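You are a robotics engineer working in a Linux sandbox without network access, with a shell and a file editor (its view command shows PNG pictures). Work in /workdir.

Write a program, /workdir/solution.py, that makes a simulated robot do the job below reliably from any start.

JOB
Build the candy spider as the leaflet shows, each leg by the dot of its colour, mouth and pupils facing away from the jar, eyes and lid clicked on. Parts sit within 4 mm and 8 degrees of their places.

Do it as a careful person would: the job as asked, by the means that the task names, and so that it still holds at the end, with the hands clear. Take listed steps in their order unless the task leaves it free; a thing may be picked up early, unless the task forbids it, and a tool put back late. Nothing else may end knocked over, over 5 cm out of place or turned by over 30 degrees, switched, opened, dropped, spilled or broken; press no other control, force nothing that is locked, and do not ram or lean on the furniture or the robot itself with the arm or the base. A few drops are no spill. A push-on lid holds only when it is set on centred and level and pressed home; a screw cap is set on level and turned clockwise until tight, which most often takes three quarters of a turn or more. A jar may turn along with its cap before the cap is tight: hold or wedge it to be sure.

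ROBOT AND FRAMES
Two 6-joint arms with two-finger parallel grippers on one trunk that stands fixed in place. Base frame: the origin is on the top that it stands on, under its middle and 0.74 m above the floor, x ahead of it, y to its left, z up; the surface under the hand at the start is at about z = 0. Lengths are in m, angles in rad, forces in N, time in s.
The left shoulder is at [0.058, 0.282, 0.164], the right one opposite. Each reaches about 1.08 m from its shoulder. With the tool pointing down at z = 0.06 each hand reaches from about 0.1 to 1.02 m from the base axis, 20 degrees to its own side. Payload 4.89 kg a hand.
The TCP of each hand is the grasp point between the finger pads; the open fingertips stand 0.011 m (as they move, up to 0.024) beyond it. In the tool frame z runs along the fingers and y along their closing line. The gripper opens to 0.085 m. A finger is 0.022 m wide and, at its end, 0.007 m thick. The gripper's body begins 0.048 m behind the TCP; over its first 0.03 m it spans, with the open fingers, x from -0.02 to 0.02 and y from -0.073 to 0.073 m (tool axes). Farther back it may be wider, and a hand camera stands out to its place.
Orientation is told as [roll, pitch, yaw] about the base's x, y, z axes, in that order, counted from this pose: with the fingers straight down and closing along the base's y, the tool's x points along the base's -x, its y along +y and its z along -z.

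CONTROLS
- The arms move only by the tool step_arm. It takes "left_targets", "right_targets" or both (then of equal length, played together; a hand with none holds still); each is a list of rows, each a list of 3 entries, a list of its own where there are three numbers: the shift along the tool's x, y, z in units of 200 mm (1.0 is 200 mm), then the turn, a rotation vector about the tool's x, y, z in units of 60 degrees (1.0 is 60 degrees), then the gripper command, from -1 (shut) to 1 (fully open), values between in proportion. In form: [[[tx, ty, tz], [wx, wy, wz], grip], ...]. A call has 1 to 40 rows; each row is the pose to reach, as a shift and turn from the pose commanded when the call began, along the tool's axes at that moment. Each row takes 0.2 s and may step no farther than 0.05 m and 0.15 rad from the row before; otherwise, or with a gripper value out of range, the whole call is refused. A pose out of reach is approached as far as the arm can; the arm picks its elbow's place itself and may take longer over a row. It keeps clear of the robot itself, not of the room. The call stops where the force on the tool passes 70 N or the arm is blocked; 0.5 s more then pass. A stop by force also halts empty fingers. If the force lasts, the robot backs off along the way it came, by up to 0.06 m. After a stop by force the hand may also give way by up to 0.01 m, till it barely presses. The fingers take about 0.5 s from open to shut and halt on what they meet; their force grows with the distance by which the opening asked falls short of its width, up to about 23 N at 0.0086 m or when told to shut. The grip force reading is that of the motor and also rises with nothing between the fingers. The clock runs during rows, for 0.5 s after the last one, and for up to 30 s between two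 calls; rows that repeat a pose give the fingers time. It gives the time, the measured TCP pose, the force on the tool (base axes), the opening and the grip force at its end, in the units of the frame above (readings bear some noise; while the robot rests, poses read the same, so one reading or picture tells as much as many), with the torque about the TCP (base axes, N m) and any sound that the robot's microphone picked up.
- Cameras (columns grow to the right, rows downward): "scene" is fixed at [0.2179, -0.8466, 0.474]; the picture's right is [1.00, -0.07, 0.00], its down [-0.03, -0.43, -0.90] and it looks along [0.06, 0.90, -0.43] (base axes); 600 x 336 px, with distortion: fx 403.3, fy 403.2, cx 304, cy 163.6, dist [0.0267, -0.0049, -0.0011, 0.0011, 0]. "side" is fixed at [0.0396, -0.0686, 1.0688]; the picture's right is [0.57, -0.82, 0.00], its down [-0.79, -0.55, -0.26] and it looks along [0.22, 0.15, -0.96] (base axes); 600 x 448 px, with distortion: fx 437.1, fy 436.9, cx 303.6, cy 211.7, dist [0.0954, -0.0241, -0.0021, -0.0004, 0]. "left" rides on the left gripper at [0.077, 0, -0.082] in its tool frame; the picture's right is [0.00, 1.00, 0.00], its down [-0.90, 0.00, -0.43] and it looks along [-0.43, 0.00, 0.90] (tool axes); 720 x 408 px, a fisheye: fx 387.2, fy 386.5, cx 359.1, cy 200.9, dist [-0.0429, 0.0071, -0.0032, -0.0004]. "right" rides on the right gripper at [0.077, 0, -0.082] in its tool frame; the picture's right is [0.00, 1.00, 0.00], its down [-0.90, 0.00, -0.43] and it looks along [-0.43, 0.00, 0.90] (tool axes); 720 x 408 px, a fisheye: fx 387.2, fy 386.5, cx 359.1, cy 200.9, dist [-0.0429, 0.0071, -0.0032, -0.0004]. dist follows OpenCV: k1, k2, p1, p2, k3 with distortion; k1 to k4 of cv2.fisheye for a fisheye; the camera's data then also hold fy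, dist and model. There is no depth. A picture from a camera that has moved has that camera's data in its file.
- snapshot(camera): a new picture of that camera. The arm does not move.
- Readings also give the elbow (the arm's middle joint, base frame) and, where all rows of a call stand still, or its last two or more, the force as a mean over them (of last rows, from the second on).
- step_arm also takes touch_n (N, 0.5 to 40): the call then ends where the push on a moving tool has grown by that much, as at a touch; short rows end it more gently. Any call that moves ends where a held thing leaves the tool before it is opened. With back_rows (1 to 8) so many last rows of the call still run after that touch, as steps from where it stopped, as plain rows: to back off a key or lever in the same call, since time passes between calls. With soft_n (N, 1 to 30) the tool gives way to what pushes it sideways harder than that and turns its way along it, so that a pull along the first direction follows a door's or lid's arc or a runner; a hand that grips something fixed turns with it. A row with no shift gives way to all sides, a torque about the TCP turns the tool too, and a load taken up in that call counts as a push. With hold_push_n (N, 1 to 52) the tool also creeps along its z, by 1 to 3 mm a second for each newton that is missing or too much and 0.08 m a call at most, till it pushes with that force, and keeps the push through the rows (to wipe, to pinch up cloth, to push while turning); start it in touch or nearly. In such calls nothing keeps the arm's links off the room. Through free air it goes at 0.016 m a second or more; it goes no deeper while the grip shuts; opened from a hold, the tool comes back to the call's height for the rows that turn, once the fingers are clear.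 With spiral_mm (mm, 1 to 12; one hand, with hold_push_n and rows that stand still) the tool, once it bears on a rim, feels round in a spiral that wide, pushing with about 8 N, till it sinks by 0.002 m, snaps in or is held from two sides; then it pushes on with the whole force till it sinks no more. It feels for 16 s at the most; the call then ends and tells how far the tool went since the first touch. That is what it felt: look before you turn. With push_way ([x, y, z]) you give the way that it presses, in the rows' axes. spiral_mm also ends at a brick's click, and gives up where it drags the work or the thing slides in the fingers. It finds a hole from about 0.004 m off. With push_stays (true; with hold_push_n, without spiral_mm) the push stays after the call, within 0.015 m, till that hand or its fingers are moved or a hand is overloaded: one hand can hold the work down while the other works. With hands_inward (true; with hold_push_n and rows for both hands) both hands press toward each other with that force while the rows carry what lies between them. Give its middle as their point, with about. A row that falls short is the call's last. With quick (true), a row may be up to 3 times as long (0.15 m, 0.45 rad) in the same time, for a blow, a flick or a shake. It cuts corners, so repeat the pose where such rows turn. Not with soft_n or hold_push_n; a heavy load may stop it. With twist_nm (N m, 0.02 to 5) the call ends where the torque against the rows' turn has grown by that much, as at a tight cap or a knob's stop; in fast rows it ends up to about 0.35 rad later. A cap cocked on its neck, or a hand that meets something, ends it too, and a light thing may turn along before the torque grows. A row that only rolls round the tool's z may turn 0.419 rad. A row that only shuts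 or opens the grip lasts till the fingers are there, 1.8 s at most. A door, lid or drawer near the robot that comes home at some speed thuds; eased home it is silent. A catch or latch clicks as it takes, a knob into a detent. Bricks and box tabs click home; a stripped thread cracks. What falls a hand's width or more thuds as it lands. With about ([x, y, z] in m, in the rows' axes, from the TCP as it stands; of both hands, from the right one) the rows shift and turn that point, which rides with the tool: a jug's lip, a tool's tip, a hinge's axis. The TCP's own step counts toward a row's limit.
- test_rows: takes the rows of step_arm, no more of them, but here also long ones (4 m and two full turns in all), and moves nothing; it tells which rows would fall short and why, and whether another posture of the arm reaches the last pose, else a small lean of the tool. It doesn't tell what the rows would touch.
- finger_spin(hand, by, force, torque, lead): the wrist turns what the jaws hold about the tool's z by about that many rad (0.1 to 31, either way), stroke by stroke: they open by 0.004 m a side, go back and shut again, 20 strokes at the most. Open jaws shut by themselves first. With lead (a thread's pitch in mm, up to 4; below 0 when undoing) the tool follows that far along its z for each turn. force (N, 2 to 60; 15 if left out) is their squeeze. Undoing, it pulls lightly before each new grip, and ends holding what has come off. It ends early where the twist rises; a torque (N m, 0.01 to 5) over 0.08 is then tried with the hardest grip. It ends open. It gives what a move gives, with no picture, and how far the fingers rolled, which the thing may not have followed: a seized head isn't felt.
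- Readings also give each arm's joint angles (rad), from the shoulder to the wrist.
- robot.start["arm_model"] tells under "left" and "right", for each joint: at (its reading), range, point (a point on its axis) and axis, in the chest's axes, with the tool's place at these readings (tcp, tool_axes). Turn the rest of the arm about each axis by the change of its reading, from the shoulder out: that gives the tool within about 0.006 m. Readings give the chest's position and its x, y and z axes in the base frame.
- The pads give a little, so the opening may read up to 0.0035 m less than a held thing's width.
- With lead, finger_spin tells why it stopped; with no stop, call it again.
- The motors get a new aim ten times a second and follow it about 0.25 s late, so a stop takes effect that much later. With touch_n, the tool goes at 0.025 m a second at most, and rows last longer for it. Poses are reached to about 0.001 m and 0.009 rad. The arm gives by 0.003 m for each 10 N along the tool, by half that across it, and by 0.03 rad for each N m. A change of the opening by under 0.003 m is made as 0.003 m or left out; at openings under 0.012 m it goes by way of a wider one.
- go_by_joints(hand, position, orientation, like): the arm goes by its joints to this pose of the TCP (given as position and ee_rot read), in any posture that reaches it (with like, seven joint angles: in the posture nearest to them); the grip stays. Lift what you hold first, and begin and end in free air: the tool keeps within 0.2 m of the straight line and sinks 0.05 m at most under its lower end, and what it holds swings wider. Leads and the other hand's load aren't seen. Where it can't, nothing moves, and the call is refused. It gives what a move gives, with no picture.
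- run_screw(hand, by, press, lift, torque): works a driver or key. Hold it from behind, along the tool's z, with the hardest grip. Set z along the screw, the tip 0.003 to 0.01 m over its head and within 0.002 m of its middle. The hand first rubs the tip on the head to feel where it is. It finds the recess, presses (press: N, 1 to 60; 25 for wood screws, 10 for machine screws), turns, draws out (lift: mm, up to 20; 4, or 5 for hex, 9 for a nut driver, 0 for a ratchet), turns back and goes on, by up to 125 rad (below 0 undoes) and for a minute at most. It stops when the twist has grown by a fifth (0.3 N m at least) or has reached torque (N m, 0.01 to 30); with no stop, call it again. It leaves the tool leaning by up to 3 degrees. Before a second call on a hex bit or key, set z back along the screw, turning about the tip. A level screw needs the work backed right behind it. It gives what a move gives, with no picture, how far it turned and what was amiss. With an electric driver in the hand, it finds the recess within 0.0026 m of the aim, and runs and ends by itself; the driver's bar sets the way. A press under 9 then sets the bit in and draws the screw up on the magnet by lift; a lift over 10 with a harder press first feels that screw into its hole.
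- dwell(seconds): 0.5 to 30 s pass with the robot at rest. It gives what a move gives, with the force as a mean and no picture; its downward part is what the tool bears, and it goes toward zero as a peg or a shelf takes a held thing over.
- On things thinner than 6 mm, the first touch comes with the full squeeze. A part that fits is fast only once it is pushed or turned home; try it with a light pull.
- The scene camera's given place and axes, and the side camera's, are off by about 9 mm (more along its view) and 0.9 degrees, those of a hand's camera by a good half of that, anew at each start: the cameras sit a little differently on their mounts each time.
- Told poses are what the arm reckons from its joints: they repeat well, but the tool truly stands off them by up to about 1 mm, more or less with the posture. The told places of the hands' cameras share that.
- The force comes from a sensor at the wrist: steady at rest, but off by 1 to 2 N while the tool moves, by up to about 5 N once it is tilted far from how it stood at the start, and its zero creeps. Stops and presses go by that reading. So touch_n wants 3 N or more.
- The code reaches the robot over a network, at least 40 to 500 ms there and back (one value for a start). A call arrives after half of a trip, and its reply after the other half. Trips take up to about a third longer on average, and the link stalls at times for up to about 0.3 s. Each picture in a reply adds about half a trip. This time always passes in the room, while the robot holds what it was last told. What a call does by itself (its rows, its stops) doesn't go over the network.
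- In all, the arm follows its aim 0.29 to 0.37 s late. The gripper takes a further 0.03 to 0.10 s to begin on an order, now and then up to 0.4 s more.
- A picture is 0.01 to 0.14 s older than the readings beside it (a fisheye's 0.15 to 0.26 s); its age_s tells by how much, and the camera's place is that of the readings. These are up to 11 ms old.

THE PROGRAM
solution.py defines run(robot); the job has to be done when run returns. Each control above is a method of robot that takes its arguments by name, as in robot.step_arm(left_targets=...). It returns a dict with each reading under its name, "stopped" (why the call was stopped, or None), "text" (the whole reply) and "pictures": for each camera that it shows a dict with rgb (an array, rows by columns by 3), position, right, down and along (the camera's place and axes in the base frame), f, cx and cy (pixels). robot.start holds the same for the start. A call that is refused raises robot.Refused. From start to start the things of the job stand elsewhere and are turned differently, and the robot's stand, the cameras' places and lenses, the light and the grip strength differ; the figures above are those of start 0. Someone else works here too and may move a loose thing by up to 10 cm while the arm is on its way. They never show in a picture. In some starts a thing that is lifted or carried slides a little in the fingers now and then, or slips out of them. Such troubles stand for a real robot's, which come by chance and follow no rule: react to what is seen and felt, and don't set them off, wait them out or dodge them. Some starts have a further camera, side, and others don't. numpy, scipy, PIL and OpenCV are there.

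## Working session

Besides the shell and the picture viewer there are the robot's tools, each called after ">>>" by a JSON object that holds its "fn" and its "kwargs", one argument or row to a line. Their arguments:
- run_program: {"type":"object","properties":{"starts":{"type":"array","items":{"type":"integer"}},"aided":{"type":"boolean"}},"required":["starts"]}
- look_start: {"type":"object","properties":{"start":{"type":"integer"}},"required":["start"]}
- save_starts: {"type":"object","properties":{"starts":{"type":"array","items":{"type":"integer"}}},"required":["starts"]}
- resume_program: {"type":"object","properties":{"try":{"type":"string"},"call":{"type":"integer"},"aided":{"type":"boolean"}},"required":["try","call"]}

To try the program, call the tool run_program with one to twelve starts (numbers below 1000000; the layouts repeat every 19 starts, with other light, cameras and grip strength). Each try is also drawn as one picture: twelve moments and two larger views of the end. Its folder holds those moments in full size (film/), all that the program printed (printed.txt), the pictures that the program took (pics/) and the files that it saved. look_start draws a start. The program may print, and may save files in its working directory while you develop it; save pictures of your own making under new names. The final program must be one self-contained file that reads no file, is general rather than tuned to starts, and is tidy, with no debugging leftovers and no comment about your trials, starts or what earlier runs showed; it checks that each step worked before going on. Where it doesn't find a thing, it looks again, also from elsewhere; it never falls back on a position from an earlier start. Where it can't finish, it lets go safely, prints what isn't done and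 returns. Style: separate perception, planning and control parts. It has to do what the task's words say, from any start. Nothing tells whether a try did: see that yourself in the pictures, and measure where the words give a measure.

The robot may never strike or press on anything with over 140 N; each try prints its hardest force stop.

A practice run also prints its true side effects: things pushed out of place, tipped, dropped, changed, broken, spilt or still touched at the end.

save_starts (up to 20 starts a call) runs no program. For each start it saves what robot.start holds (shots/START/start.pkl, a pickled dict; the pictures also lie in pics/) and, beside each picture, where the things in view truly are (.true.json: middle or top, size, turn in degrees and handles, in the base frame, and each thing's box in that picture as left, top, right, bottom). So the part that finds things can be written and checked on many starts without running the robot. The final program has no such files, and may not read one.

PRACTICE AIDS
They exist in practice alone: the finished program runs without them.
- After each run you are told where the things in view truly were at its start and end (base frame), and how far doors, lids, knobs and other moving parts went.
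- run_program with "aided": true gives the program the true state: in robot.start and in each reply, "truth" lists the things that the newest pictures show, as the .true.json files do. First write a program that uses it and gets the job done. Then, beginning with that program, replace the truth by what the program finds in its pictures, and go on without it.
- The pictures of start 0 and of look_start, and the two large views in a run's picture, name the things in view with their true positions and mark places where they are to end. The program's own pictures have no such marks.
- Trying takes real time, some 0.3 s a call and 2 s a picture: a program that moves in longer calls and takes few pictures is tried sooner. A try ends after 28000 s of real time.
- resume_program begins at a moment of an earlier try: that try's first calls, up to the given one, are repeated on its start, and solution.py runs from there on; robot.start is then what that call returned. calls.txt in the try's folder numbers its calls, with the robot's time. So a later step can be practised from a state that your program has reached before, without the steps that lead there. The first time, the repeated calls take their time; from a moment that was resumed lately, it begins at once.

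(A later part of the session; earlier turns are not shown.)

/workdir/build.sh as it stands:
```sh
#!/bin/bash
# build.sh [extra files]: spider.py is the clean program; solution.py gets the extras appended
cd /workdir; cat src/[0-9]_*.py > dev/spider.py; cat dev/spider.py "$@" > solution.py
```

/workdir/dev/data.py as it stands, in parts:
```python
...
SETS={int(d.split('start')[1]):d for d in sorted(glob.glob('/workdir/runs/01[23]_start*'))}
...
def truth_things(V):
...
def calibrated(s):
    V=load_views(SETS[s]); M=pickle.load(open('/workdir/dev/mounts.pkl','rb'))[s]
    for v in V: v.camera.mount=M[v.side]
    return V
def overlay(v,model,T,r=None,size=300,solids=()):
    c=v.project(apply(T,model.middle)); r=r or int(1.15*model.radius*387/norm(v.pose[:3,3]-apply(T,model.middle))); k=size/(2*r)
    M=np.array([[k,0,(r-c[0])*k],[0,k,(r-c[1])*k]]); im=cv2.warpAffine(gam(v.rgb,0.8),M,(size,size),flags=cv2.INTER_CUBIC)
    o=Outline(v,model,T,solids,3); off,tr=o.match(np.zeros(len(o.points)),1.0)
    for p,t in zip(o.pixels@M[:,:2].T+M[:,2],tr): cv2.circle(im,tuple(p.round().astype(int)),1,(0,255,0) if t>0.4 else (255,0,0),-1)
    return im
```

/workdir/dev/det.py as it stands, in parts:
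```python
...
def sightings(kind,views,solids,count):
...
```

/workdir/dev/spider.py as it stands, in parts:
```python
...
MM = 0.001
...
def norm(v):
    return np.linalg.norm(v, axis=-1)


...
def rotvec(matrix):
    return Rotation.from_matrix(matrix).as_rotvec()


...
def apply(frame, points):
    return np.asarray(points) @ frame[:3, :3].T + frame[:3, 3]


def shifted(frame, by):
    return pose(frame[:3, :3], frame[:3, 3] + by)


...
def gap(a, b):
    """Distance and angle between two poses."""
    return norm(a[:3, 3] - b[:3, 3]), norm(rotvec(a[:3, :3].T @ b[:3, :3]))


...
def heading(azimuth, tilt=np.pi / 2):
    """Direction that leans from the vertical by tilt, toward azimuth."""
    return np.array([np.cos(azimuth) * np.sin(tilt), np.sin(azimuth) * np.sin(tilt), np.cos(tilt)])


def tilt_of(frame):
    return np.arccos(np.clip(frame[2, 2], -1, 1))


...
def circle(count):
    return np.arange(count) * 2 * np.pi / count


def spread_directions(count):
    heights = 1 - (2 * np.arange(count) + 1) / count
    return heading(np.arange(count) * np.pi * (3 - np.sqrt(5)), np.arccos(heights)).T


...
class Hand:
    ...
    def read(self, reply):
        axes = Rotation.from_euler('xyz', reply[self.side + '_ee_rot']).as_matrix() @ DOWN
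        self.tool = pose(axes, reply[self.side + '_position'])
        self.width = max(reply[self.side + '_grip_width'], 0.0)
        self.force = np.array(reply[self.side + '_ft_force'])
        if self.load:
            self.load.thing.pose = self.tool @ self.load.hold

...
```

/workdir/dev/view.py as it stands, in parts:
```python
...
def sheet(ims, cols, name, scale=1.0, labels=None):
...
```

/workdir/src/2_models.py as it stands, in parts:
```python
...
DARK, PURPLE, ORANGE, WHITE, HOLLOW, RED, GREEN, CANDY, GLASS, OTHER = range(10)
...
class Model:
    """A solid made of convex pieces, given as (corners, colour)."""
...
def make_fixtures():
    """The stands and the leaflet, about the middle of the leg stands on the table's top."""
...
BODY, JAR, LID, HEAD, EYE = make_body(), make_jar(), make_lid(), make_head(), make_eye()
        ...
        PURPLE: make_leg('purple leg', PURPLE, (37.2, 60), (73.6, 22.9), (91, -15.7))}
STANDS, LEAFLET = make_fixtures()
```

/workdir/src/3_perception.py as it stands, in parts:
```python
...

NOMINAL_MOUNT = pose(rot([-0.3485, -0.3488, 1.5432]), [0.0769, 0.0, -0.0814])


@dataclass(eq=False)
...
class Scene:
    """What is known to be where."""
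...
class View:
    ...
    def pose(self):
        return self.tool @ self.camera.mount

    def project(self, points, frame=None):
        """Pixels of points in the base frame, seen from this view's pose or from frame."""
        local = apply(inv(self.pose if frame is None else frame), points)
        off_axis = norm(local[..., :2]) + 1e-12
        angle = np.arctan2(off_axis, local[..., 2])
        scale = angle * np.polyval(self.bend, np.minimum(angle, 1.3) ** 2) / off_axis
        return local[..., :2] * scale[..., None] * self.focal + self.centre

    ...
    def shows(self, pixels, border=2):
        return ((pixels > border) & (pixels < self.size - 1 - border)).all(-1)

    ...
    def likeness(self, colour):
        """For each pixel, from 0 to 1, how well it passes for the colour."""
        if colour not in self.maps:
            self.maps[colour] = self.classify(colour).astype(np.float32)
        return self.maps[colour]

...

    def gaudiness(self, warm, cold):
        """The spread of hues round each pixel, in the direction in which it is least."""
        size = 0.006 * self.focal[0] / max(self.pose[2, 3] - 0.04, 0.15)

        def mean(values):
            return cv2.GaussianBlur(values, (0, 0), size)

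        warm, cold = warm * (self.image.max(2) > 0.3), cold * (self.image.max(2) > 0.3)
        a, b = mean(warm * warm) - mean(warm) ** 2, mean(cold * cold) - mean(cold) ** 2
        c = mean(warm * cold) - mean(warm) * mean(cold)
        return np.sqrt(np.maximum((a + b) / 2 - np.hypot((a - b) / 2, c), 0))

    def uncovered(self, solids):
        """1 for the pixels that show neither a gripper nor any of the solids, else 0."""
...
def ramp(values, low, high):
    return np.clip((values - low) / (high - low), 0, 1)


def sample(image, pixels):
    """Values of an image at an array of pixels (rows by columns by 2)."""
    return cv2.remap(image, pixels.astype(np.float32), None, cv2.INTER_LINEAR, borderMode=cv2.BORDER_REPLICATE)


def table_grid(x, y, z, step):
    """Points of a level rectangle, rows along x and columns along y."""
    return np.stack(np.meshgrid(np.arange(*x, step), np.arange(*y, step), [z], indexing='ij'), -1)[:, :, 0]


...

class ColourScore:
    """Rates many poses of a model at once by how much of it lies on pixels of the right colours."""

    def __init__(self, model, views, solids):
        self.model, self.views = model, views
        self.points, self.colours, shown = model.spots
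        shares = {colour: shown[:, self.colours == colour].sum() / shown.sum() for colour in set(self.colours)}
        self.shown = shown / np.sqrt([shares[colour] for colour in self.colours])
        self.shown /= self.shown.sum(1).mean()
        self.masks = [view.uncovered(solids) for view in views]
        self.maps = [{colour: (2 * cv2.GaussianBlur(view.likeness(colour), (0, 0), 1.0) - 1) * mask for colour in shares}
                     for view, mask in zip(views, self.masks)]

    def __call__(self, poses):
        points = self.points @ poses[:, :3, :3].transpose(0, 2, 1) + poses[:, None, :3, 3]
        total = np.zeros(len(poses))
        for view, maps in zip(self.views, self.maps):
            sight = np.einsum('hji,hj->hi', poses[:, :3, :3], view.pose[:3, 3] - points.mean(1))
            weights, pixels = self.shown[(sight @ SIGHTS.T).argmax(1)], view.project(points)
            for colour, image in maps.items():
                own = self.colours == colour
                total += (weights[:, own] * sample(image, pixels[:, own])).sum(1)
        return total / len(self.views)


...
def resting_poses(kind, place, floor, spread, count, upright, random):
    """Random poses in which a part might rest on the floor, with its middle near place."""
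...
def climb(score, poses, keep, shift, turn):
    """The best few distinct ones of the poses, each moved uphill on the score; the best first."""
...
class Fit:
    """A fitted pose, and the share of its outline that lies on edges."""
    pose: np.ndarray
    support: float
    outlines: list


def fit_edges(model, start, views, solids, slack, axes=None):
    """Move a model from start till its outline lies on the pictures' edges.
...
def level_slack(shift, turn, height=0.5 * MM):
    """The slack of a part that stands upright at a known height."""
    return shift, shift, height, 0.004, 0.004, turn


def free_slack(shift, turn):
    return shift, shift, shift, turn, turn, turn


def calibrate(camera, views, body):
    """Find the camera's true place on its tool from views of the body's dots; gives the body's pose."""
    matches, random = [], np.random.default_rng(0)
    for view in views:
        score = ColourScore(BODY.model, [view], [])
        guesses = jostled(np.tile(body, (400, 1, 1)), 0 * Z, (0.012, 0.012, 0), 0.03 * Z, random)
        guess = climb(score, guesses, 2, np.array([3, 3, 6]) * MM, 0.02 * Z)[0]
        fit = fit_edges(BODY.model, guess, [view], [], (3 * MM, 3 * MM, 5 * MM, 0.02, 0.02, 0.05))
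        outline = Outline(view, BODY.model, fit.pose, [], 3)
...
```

View /workdir/v/ov.png

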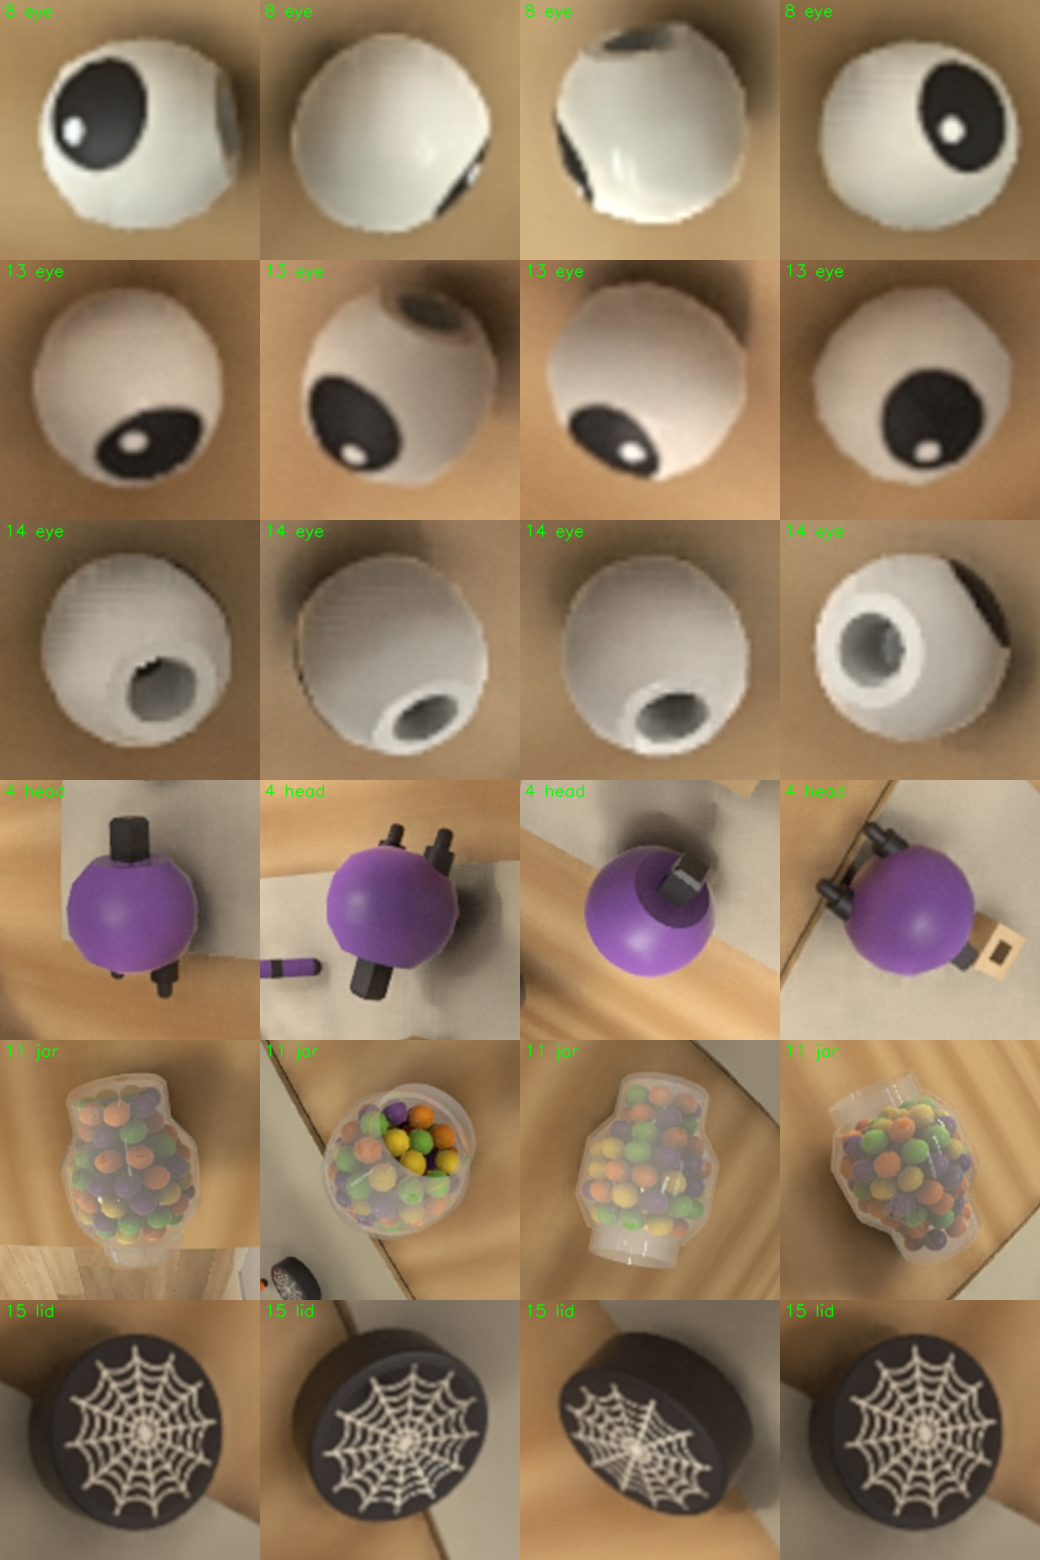

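```bash
cd /workdir && python - <<'E'
p='src/3_perception.py'; s=open(p).read()
s=s.replace('''    def gaudiness(self''','''    def prominence(self, colour):
        """A map in which parts of the colour stand out from the table and the board."""
        if colour == WHITE:
            red, green, blue = self.image.transpose(2, 0, 1) + 0.01
            return 2 * blue * ramp(green / red, 0.75, 0.9) * ramp(green / blue, 0.6, 0.75)
        if colour == GREEN:
            return np.minimum(6 * cv2.GaussianBlur(self.likeness(GREEN), (0, 0), 5), 1)
        return cv2.morphologyEx(self.likeness(colour), cv2.MORPH_CLOSE, np.ones((7, 7), np.uint8))

    def gaudiness(self''')
s=s.replace('''class ColourScore:''','''def sightings(cue, views, solids):
    """Places where the pictures show the cue's patch, the clearest first."""
    grid = table_grid((0.0, 0.7), (-0.66, 0.64), cue.height, cue.radius / 4)
    total, weight = np.zeros((2,) + grid.shape[:2])
    for view in views:
        pixels, distance = view.project(grid), norm(grid - view.pose[:3, 3])
        image = cv2.GaussianBlur(view.prominence(cue.colour), (0, 0), 1.5)
        size = (cue.radius * view.focal[0] / distance)[..., None]
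        inner, outer = (np.sort([sample(image, pixels + size * scale * heading(azimuth)[:2]) for azimuth in circle(10)], 0)
                        for scale in (0.55, 1.5))
        seen = view.shows(pixels) * (sample(cv2.blur(view.uncovered(solids), (15, 15)), pixels) * 0.35 / distance) ** 4
        total += seen * (inner[3:7].mean(0) - outer[-3])
        weight += seen
    score = cv2.GaussianBlur(total / (weight + 0.15), (0, 0), 1)
    for foot in ROBOT_FEET:
        score[norm(grid[..., :2] - foot) < 0.085] = 0
    peaks = (score == cv2.dilate(score, np.ones((9, 9), np.uint8))) & (score > 0.12)
    return list(grid[peaks][np.argsort(-score[peaks])])


class ColourScore:''')
s=s.replace('''0.0, -0.0814])
''','''0.0, -0.0814])
ROBOT_FEET = [(0.0, 0.0), (0.06, 0.42), (0.06, -0.42)]
''')
s=s.replace('''def calibrate(camera''','''def locate(kind, place, spread, views, solids, floors):
    """Fit a part that rests on one of the floors, upright or not, with its middle within spread of place."""
    model, random, step = kind.model, np.random.default_rng(0), spread / 4
    if kind is EYE:
        start = pose(None, place - GLOBE.middle)
        place, step = apply(fit_edges(GLOBE, start, views, solids, (*[spread] * 3, *[1e-4] * 3)).pose, GLOBE.middle), 0.3 * MM
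    score, fits = ColourScore(model, views, solids), []
    for floor in floors if kind.stands else ():
        poses = resting_poses(kind, place, floor, 4 * step, 500, True, random)
        for start in climb(score, poses, 1 if kind.round else 2, step * (X + Y), 0.2 * Z):
            fits.append(fit_edges(model, start, views, solids, level_slack(3 * MM, 0.15)))
            fits[-1].merit = UPRIGHT_BONUS
    if kind is not BODY:
        poses = resting_poses(kind, place, floors[0], 4 * step, 3000, False, random)
        if kind is EYE:
            poses[:, :3, 3] = place - poses[:, :3, :3] @ model.middle
        for start in climb(score, poses, 6, step, 0.2)[:3]:
            fits.append(fit_edges(model, start, views, solids, free_slack(3 * MM, 0.15)))
    for fit, colour in zip(fits, score(np.array([fit.pose for fit in fits]))):
        fit.colour = colour
        fit.merit += colour + fit.support
    return sorted(fits, key=lambda fit: -fit.merit)


def calibrate(camera''')
s=s.replace('''    outlines: list
''','''    outlines: list
    merit: float = 0.0
''').replace("ROBOT_FEET = [","UPRIGHT_BONUS = 0.04\nROBOT_FEET = [")
open(p,'w').write(s)
p='src/2_models.py'; s=open(p).read()
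s=s.replace("STANDS, LEAFLET = make_fixtures()","GLOBE = Model([(spread_directions(150) * 11.1 + 11 * Z, WHITE)])\nSTANDS, LEAFLET = make_fixtures()")
open(p,'w').write(s)
E
./build.sh; cat > dev/t_loc.py <<'E'
from data import *; import time,sys
ims=[];lab=[]; rng=np.random.default_rng(1)
names=sys.argv[1].split(',')
for s in SETS:
    V=calibrated(s); T=truth_things(V)
    body=[t for t in T if t.kind is BODY][0]; board=shifted(body.pose,-Z*body.pose[2,3]); sc=Scene(); sc.board=board
    fixed=[(m,board) for m in STANDS]
    for tag in sorted({v.tag for v in V if isinstance(v.tag,tuple) and v.tag[0] in names}):
        vs=[v for v in V if v.tag==tag]; th=min(T,key=lambda t:norm(t.middle-tag[1]))
        solids=fixed+[(t.kind.model,t.pose) for t in T if t is not th]
        t0=time.time(); place=th.middle+rng.uniform(-1,1,3)*0.005
        floors=sorted({float(sc.floor(place,m)) for m in (-0.015,0.015)})
        F=locate(th.kind,place,0.008,vs,solids,floors); f=F[0]
        d=(apply(f.pose,th.kind.model.middle)-th.middle)*1000; r=np.degrees(rotvec(f.pose[:3,:3]@th.pose[:3,:3].T))
        print(s,tag[0],d.round(1),'yaw',r[2].round(1) if not th.t['tilt'] and not th.kind.round else '-','tilt',np.degrees(tilt_of(f.pose)).round(1),th.t['tilt'],[(round(np.degrees(tilt_of(f.pose))),round(np.degrees(gap(f.pose,F[0].pose)[1])),round(float(f.support),2),round(float(f.colour),2)) for f in F],round(time.time()-t0,1),flush=True)
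        if th.t['tilt']:
            for v in (vs+vs)[:4]: ims.append(overlay(v,th.kind.model,f.pose,size=330,solids=solids)); lab.append(tag[0])
sheet(ims,4,'loc_'+names[0],1,lab)
E
(./py dev/t_loc.py eye > /tmp/o.txt 2>&1 & ./py dev/t_loc.py head,jar,lid > /tmp/p.txt 2>&1; wait); cat /tmp/o.txt; sort -k2,2 -s /tmp/p.txt
```

```text
11 eye [ 0.  -0.2  0. ] yaw 0.3 tilt 0.0 0 [(0, 0, 0.67, 0.59), (95, 148, 0.54, 0.69), (100, 147, 0.51, 0.72), (113, 161, 0.52, 0.68), (0, 12, 0.6, 0.45)] 0.8
11 eye [ 0.  -0.4  0. ] yaw -1.2 tilt 0.0 0 [(0, 0, 0.66, 0.69), (0, 0, 0.65, 0.69), (9, 9, 0.63, 0.67), (104, 177, 0.5, 0.73), (52, 52, 0.52, 0.68)] 0.6
14 eye [-0.5  0.1 -0.2] yaw - tilt 169.2 168 [(169, 0, 0.6, 0.85), (169, 44, 0.58, 0.82), (169, 104, 0.59, 0.74), (0, 170, 0.49, 0.33), (0, 174, 0.52, 0.27)] 0.6
14 eye [-0.2  0.1  0. ] yaw -2.1 tilt 0.0 0 [(0, 0, 0.61, 0.65), (0, 0, 0.61, 0.65), (100, 170, 0.52, 0.74), (43, 43, 0.54, 0.7), (94, 170, 0.53, 0.64)] 0.7
4 eye [ 0.1 -0.1  0. ] yaw 0.5 tilt 0.1 0 [(0, 0, 0.62, 0.53), (0, 0, 0.61, 0.53), (57, 57, 0.55, 0.58), (48, 48, 0.56, 0.57), (95, 154, 0.47, 0.6)] 1.0
4 eye [ 0.2 -0.4  0. ] yaw -1.6 tilt 0.0 0 [(0, 0, 0.54, 0.65), (0, 0, 0.53, 0.65), (98, 163, 0.42, 0.77), (96, 168, 0.42, 0.72), (99, 171, 0.43, 0.7)] 1.0
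0 eye [ 0.  -0.2  0.1] yaw 0.3 tilt 0.1 0 [(0, 0, 0.63, 0.66), (101, 172, 0.51, 0.78), (101, 174, 0.55, 0.68), (92, 167, 0.48, 0.73), (0, 29, 0.57, 0.55)] 0.7
0 eye [0.1 0.1 0.1] yaw 0.1 tilt 0.1 0 [(0, 0, 0.62, 0.62), (0, 0, 0.61, 0.62), (73, 73, 0.54, 0.72), (91, 155, 0.51, 0.65), (89, 161, 0.5, 0.65)] 1.0
12 eye [-0.5  0.2 -0.4] yaw 123.6 tilt 87.9 0 [(88, 0, 0.58, 0.6), (0, 171, 0.62, 0.51), (99, 27, 0.52, 0.62), (95, 52, 0.54, 0.6), (0, 151, 0.57, 0.44)] 0.9
12 eye [-0.3  0.2  0.2] yaw 0.5 tilt 0.1 0 [(0, 0, 0.67, 0.45), (0, 0, 0.67, 0.45), (29, 29, 0.57, 0.55), (90, 175, 0.5, 0.55), (99, 173, 0.5, 0.52)] 1.0
13 eye [ 0.2 -0.7 -0.5] yaw 0.1 tilt 0.1 0 [(0, 0, 0.62, 0.6), (0, 0, 0.61, 0.6), (80, 80, 0.56, 0.65), (101, 165, 0.49, 0.71), (107, 161, 0.48, 0.67)] 0.9
13 eye [ 0.6  0.4 -1.4] yaw - tilt 153.0 77 [(153, 0, 0.44, 0.76), (142, 16, 0.41, 0.76), (70, 157, 0.48, 0.47), (0, 176, 0.44, 0.37), (0, 179, 0.42, 0.27)] 1.0
15 eye [-0.4  0.6 -0.4] yaw -109.7 tilt 97.9 0 [(98, 0, 0.5, 0.64), (74, 120, 0.49, 0.63), (0, 168, 0.61, 0.46), (96, 25, 0.48, 0.62), (0, 175, 0.55, 0.41)] 0.8
15 eye [-0.4  0.3  0.3] yaw -2.2 tilt 0.1 0 [(0, 0, 0.57, 0.6), (0, 0, 0.57, 0.6), (99, 164, 0.47, 0.72), (76, 77, 0.45, 0.74), (82, 82, 0.44, 0.65)] 0.7
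16 eye [-0.7 -0.2 -0.4] yaw -91.3 tilt 98.8 0 [(99, 0, 0.56, 0.73), (95, 16, 0.56, 0.73), (91, 11, 0.57, 0.71), (0, 149, 0.57, 0.54), (0, 149, 0.57, 0.54), (0, 161, 0.23, 0.44), (0, 138, 0.26, 0.39)] 1.0
16 eye [ 0.1 -0.7  0.1] yaw -1.5 tilt 0.1 0 [(0, 0, 0.57, 0.61), (95, 177, 0.53, 0.65), (89, 173, 0.46, 0.71), (79, 166, 0.48, 0.61), (0, 28, 0.5, 0.5)] 0.8
3 eye [-0.4 -0.2  0.2] yaw -2.5 tilt 0.1 0 [(0, 0, 0.59, 0.66), (20, 20, 0.56, 0.72), (92, 168, 0.54, 0.67), (90, 159, 0.51, 0.7), (0, 27, 0.52, 0.56)] 1.0
3 eye [-0.4 -0.1 -0.1] yaw -0.9 tilt 0.1 0 [(0, 0, 0.56, 0.64), (99, 150, 0.45, 0.79), (0, 0, 0.56, 0.64), (97, 162, 0.48, 0.75), (52, 52, 0.48, 0.7)] 0.9
5 eye [-0.2  0.2 -0.7] yaw -0.3 tilt 0.0 0 [(0, 0, 0.58, 0.55), (96, 161, 0.47, 0.7), (97, 162, 0.5, 0.65), (96, 163, 0.5, 0.64), (0, 19, 0.51, 0.48)] 0.8
5 eye [-0.6 -0.1 -0.6] yaw -105.7 tilt 93.8 0 [(94, 0, 0.48, 0.71), (0, 159, 0.55, 0.59), (99, 23, 0.46, 0.72), (86, 35, 0.49, 0.67), (0, 149, 0.52, 0.61), (0, 156, 0.28, 0.39), (0, 156, 0.28, 0.38)] 1.0
8 eye [-0.2 -0.1  0.2] yaw -4.8 tilt 0.0 0 [(0, 0, 0.54, 0.69), (0, 0, 0.54, 0.69), (101, 155, 0.46, 0.75), (4, 5, 0.53, 0.69), (94, 160, 0.48, 0.69), (0, 14, 0.35, 0.46), (0, 24, 0.33, 0.46)] 0.9
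8 eye [0.7 1.2 0.1] yaw - tilt 113.4 77 [(113, 0, 0.51, 0.81), (113, 3, 0.49, 0.79), (0, 147, 0.44, 0.6), (134, 84, 0.48, 0.57), (0, 151, 0.45, 0.55)] 1.0
9 eye [-0.   0.3 -0.1] yaw 0.2 tilt 0.0 0 [(0, 0, 0.61, 0.62), (0, 0, 0.61, 0.62), (60, 61, 0.53, 0.71), (40, 40, 0.49, 0.71), (83, 174, 0.47, 0.65)] 0.8
9 eye [0.3 0.6 0.1] yaw 0.7 tilt 0.0 0 [(0, 0, 0.64, 0.49), (0, 0, 0.64, 0.49), (69, 70, 0.5, 0.51), (95, 174, 0.49, 0.52), (94, 178, 0.48, 0.52)] 0.9
11 head [-0.3 -0.2 -0.5] yaw 0.2 tilt 0.3 0 [(0, 0, 0.64, 0.56), (16, 180, 0.5, 0.53), (5, 144, 0.5, 0.42), (162, 162, 0.39, 0.41), (0, 180, 0.3, 0.45)] 1.7
14 head [ 0.5  0.2 -0.4] yaw 0.6 tilt 0.2 0 [(0, 0, 0.64, 0.56), (0, 0, 0.64, 0.56), (18, 176, 0.42, 0.52), (0, 171, 0.42, 0.38), (162, 165, 0.39, 0.36)] 1.3
4 head [ 0.7 -0.5 -0.2] yaw - tilt 102.5 103 [(103, 0, 0.42, 0.64), (99, 20, 0.39, 0.5), (89, 147, 0.32, 0.5), (0, 164, 0.04, -0.0), (0, 140, 0.04, -0.02)] 1.2
0 head [ 0.  -0.5 -0.4] yaw 0.5 tilt 0.3 0 [(0, 0, 0.63, 0.54), (1, 0, 0.64, 0.54), (16, 179, 0.51, 0.48), (16, 179, 0.51, 0.48), (0, 180, 0.26, 0.37)] 1.1
12 head [-0.4  0.5 -0.4] yaw -0.0 tilt 0.1 0 [(0, 0, 0.66, 0.54), (0, 0, 0.66, 0.54), (0, 153, 0.48, 0.41), (156, 158, 0.37, 0.39), (143, 169, 0.31, 0.32)] 1.5
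13 head [ 0.2 -0.4 -1.1] yaw -0.4 tilt 0.2 0 [(0, 0, 0.57, 0.58), (0, 0, 0.56, 0.58), (0, 0, 0.57, 0.58), (13, 176, 0.45, 0.48), (0, 153, 0.44, 0.39), (0, 153, 0.43, 0.4), (155, 159, 0.35, 0.37)] 1.9
15 head [ 0.6  0.5 -0.1] yaw -0.2 tilt 0.1 0 [(0, 0, 0.57, 0.52), (0, 0, 0.58, 0.52), (16, 180, 0.46, 0.46), (0, 154, 0.46, 0.37), (20, 119, 0.37, 0.33)] 1.5
16 head [-0.7  0.4 -0.5] yaw -0.3 tilt 0.2 0 [(0, 0, 0.58, 0.54), (0, 0, 0.58, 0.54), (0, 0, 0.58, 0.54), (154, 157, 0.32, 0.44), (0, 165, 0.38, 0.34)] 1.0
3 head [ 0.1  0.6 -0.2] yaw 0.1 tilt 0.3 0 [(0, 0, 0.66, 0.57), (0, 0, 0.65, 0.56), (1, 0, 0.67, 0.57), (0, 155, 0.52, 0.46), (150, 152, 0.4, 0.49), (146, 152, 0.4, 0.45), (0, 172, 0.15, 0.36)] 1.2
5 head [-0.4 -0.1 -0.3] yaw -0.5 tilt 0.2 0 [(0, 0, 0.58, 0.42), (1, 0, 0.58, 0.42), (15, 180, 0.47, 0.45), (159, 160, 0.4, 0.37), (0, 174, 0.39, 0.24)] 1.0
8 head [-0.2  0.1 -0.2] yaw 0.0 tilt 0.2 0 [(0, 0, 0.65, 0.64), (0, 0, 0.64, 0.64), (0, 0, 0.66, 0.64), (16, 180, 0.48, 0.58), (158, 161, 0.38, 0.51), (0, 179, 0.39, 0.27), (0, 178, 0.13, 0.32)] 1.1
9 head [-0.3  0.1 -0.1] yaw 0.1 tilt 0.1 0 [(0, 0, 0.66, 0.56), (0, 0, 0.66, 0.56), (0, 154, 0.48, 0.37), (148, 149, 0.36, 0.44), (149, 172, 0.36, 0.35)] 0.9
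11 jar [ 7.6  1.6 -3.5] yaw - tilt 87.2 73 [(87, 0, 0.26, 0.92), (93, 31, 0.25, 0.91), (92, 84, 0.26, 0.88), (0, 131, 0.25, 0.67)] 1.8
14 jar [ 3.  12.6  0.3] yaw - tilt 88.3 0 [(88, 0, 0.3, 0.91), (73, 86, 0.28, 0.87), (77, 164, 0.28, 0.86), (0, 140, 0.57, -0.01)] 1.3
4 jar [ -2.  -10.3   2.3] yaw - tilt 75.0 0 [(75, 0, 0.25, 0.79), (74, 149, 0.22, 0.8), (84, 163, 0.21, 0.79), (0, 154, 0.22, 0.07)] 1.3
0 jar [ -0.9 -12.9  -2.7] yaw - tilt 70.0 0 [(70, 0, 0.24, 0.9), (75, 120, 0.27, 0.84), (72, 46, 0.26, 0.84), (0, 135, 0.25, 0.17), (0, 88, 0.37, -0.16)] 1.8
12 jar [-10.5   4.   -0.7] yaw - tilt 76.4 0 [(76, 0, 0.3, 0.89), (76, 168, 0.29, 0.86), (71, 141, 0.29, 0.85), (0, 134, 0.35, 0.0)] 1.6
13 jar [-10.7   6.9  -3.9] yaw - tilt 75.6 0 [(76, 0, 0.25, 0.9), (83, 30, 0.24, 0.87), (80, 166, 0.23, 0.87), (0, 107, 0.41, -0.05)] 1.5
15 jar [11.8 -3.8 -1.6] yaw - tilt 82.4 0 [(82, 0, 0.26, 0.93), (82, 6, 0.26, 0.92), (79, 91, 0.24, 0.91), (0, 149, 0.5, 0.02)] 1.1
16 jar [-1.7 -9.7 -2.3] yaw - tilt 84.2 0 [(84, 0, 0.26, 0.89), (87, 86, 0.28, 0.86), (94, 101, 0.3, 0.83), (0, 94, 0.54, 0.13)] 1.2
3 jar [-12.1   6.7   0.4] yaw - tilt 79.0 0 [(79, 0, 0.27, 0.9), (80, 23, 0.28, 0.88), (79, 143, 0.26, 0.79), (0, 84, 0.56, -0.03)] 1.1
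5 jar [10.9 -4.4  1.9] yaw - tilt 85.7 0 [(86, 0, 0.3, 0.92), (79, 11, 0.31, 0.91), (81, 86, 0.27, 0.91), (0, 133, 0.61, 0.01)] 1.1
8 jar [ -0.6 -11.6  -0.3] yaw - tilt 76.2 0 [(76, 0, 0.28, 0.83), (74, 84, 0.22, 0.85), (73, 103, 0.22, 0.82), (0, 101, 0.24, 0.11)] 1.0
9 jar [14.1 -2.  -7. ] yaw - tilt 77.6 0 [(78, 0, 0.3, 0.91), (78, 101, 0.27, 0.86), (74, 86, 0.27, 0.86), (0, 168, 0.62, -0.02)] 1.1
11 lid [ 0.1  0.  -0.6] yaw - tilt 0.1 0 [(0, 0, 0.8, 0.55), (0, 40, 0.79, 0.54), (0, 95, 0.8, 0.47), (0, 70, 0.79, 0.51)] 0.5
14 lid [-0.2  0.1 -0.1] yaw - tilt 0.1 0 [(0, 0, 0.75, 0.35), (0, 6, 0.75, 0.3), (0, 58, 0.75, 0.28), (0, 84, 0.75, 0.2)] 0.5
4 lid [ 0.2 -0.2 -0.3] yaw - tilt 0.1 0 [(0, 0, 0.71, 0.34), (0, 66, 0.71, 0.36), (0, 11, 0.72, 0.31), (1, 152, 0.58, 0.31)] 0.7
0 lid [-0.4  0.1 -0.5] yaw - tilt 0.0 0 [(0, 0, 0.84, 0.51), (0, 88, 0.84, 0.49), (0, 124, 0.84, 0.46), (1, 12, 0.79, 0.47)] 0.6
12 lid [ 0.4  0.2 -0.8] yaw - tilt 0.1 0 [(0, 0, 0.84, 0.26), (1, 55, 0.84, 0.28), (1, 30, 0.84, 0.26), (1, 59, 0.83, 0.24)] 0.6
13 lid [ 0.2  0.1 -0.6] yaw - tilt 0.1 0 [(0, 0, 0.85, 0.37), (0, 123, 0.86, 0.27), (0, 95, 0.86, 0.24), (0, 157, 0.86, 0.22)] 0.6
15 lid [-0.   0.6 -0.4] yaw - tilt 13.6 14 [(14, 0, 0.66, -0.04), (0, 111, 0.32, 0.18), (28, 107, 0.38, 0.08), (24, 123, 0.32, 0.08), (0, 111, 0.28, -0.02)] 0.5
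16 lid [-0.6  0.3 -0.4] yaw - tilt 0.0 0 [(0, 0, 0.82, 0.51), (0, 11, 0.82, 0.43), (0, 120, 0.82, 0.41), (0, 25, 0.82, 0.38)] 0.5
3 lid [ 0.  -0.1 -0.4] yaw - tilt 1.0 0 [(1, 0, 0.75, 0.28), (1, 20, 0.75, 0.18), (0, 23, 0.74, 0.14), (1, 71, 0.74, 0.15)] 0.4
5 lid [ 0.1  0.2 -0.4] yaw - tilt 0.1 0 [(0, 0, 0.69, 0.25), (0, 21, 0.69, 0.1), (19, 92, 0.3, 0.17), (20, 66, 0.26, 0.09), (0, 59, 0.19, -0.14)] 0.5
8 lid [ 0.1 -0.  -0.1] yaw - tilt 0.3 0 [(0, 0, 0.84, 0.46), (0, 135, 0.84, 0.42), (0, 72, 0.84, 0.39), (0, 89, 0.7, 0.47)] 0.4
9 lid [ 0.  -0.  -0.6] yaw - tilt 0.1 0 [(0, 0, 0.75, 0.3), (1, 3, 0.76, 0.28), (2, 29, 0.68, 0.35), (0, 2, 0.75, 0.27)] 0.4
```

```bash
cd /workdir && cat > dev/maps.py <<'E'
from data import *; import time
def crop(v,im,c,r,size=200):
    p=v.project(c); r=r*387/norm(v.pose[:3,3]-c); k=size/(2*r)
    return cv2.warpAffine(im,np.array([[k,0,(r-p[0])*k],[0,k,(r-p[1])*k]]),(size,size),flags=cv2.INTER_LINEAR)
def show(cases,cols,name='ov',size=130):
  ims=[];lab=[]
  for s,kn,n in cases:
    V=calibrated(s); T=truth_things(V)
    tag=sorted({v.tag for v in V if isinstance(v.tag,tuple) and v.tag[0]==kn})[n]
    vs=[v for v in V if v.tag==tag]; th=min(T,key=lambda t:norm(t.middle-tag[1]))
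    for v in (vs+vs)[:4]:
        r=1.3*th.kind.model.radius
        ims.append(crop(v,v.rgb,th.middle,r,size)); lab.append(f'{s}')
        for c in cols[kn]: ims.append(crop(v,(v.likeness(c)*255).astype(np.uint8),th.middle,r,size)); lab.append('')
  sheet(ims,12,name,1,lab)
if __name__=='__main__':
  show([(8,'eye',1),(13,'eye',1),(14,'eye',0),(12,'eye',0),(16,'eye',0),(5,'eye',1),(11,'jar',0),(5,'jar',0),(9,'jar',0),(15,'lid',0),(5,'lid',0)],{'eye':(DARK,HOLLOW),'jar':(CANDY,GREEN),'lid':(DARK,WHITE)})
E
./py dev/maps.py
```

```text
(no output)
```

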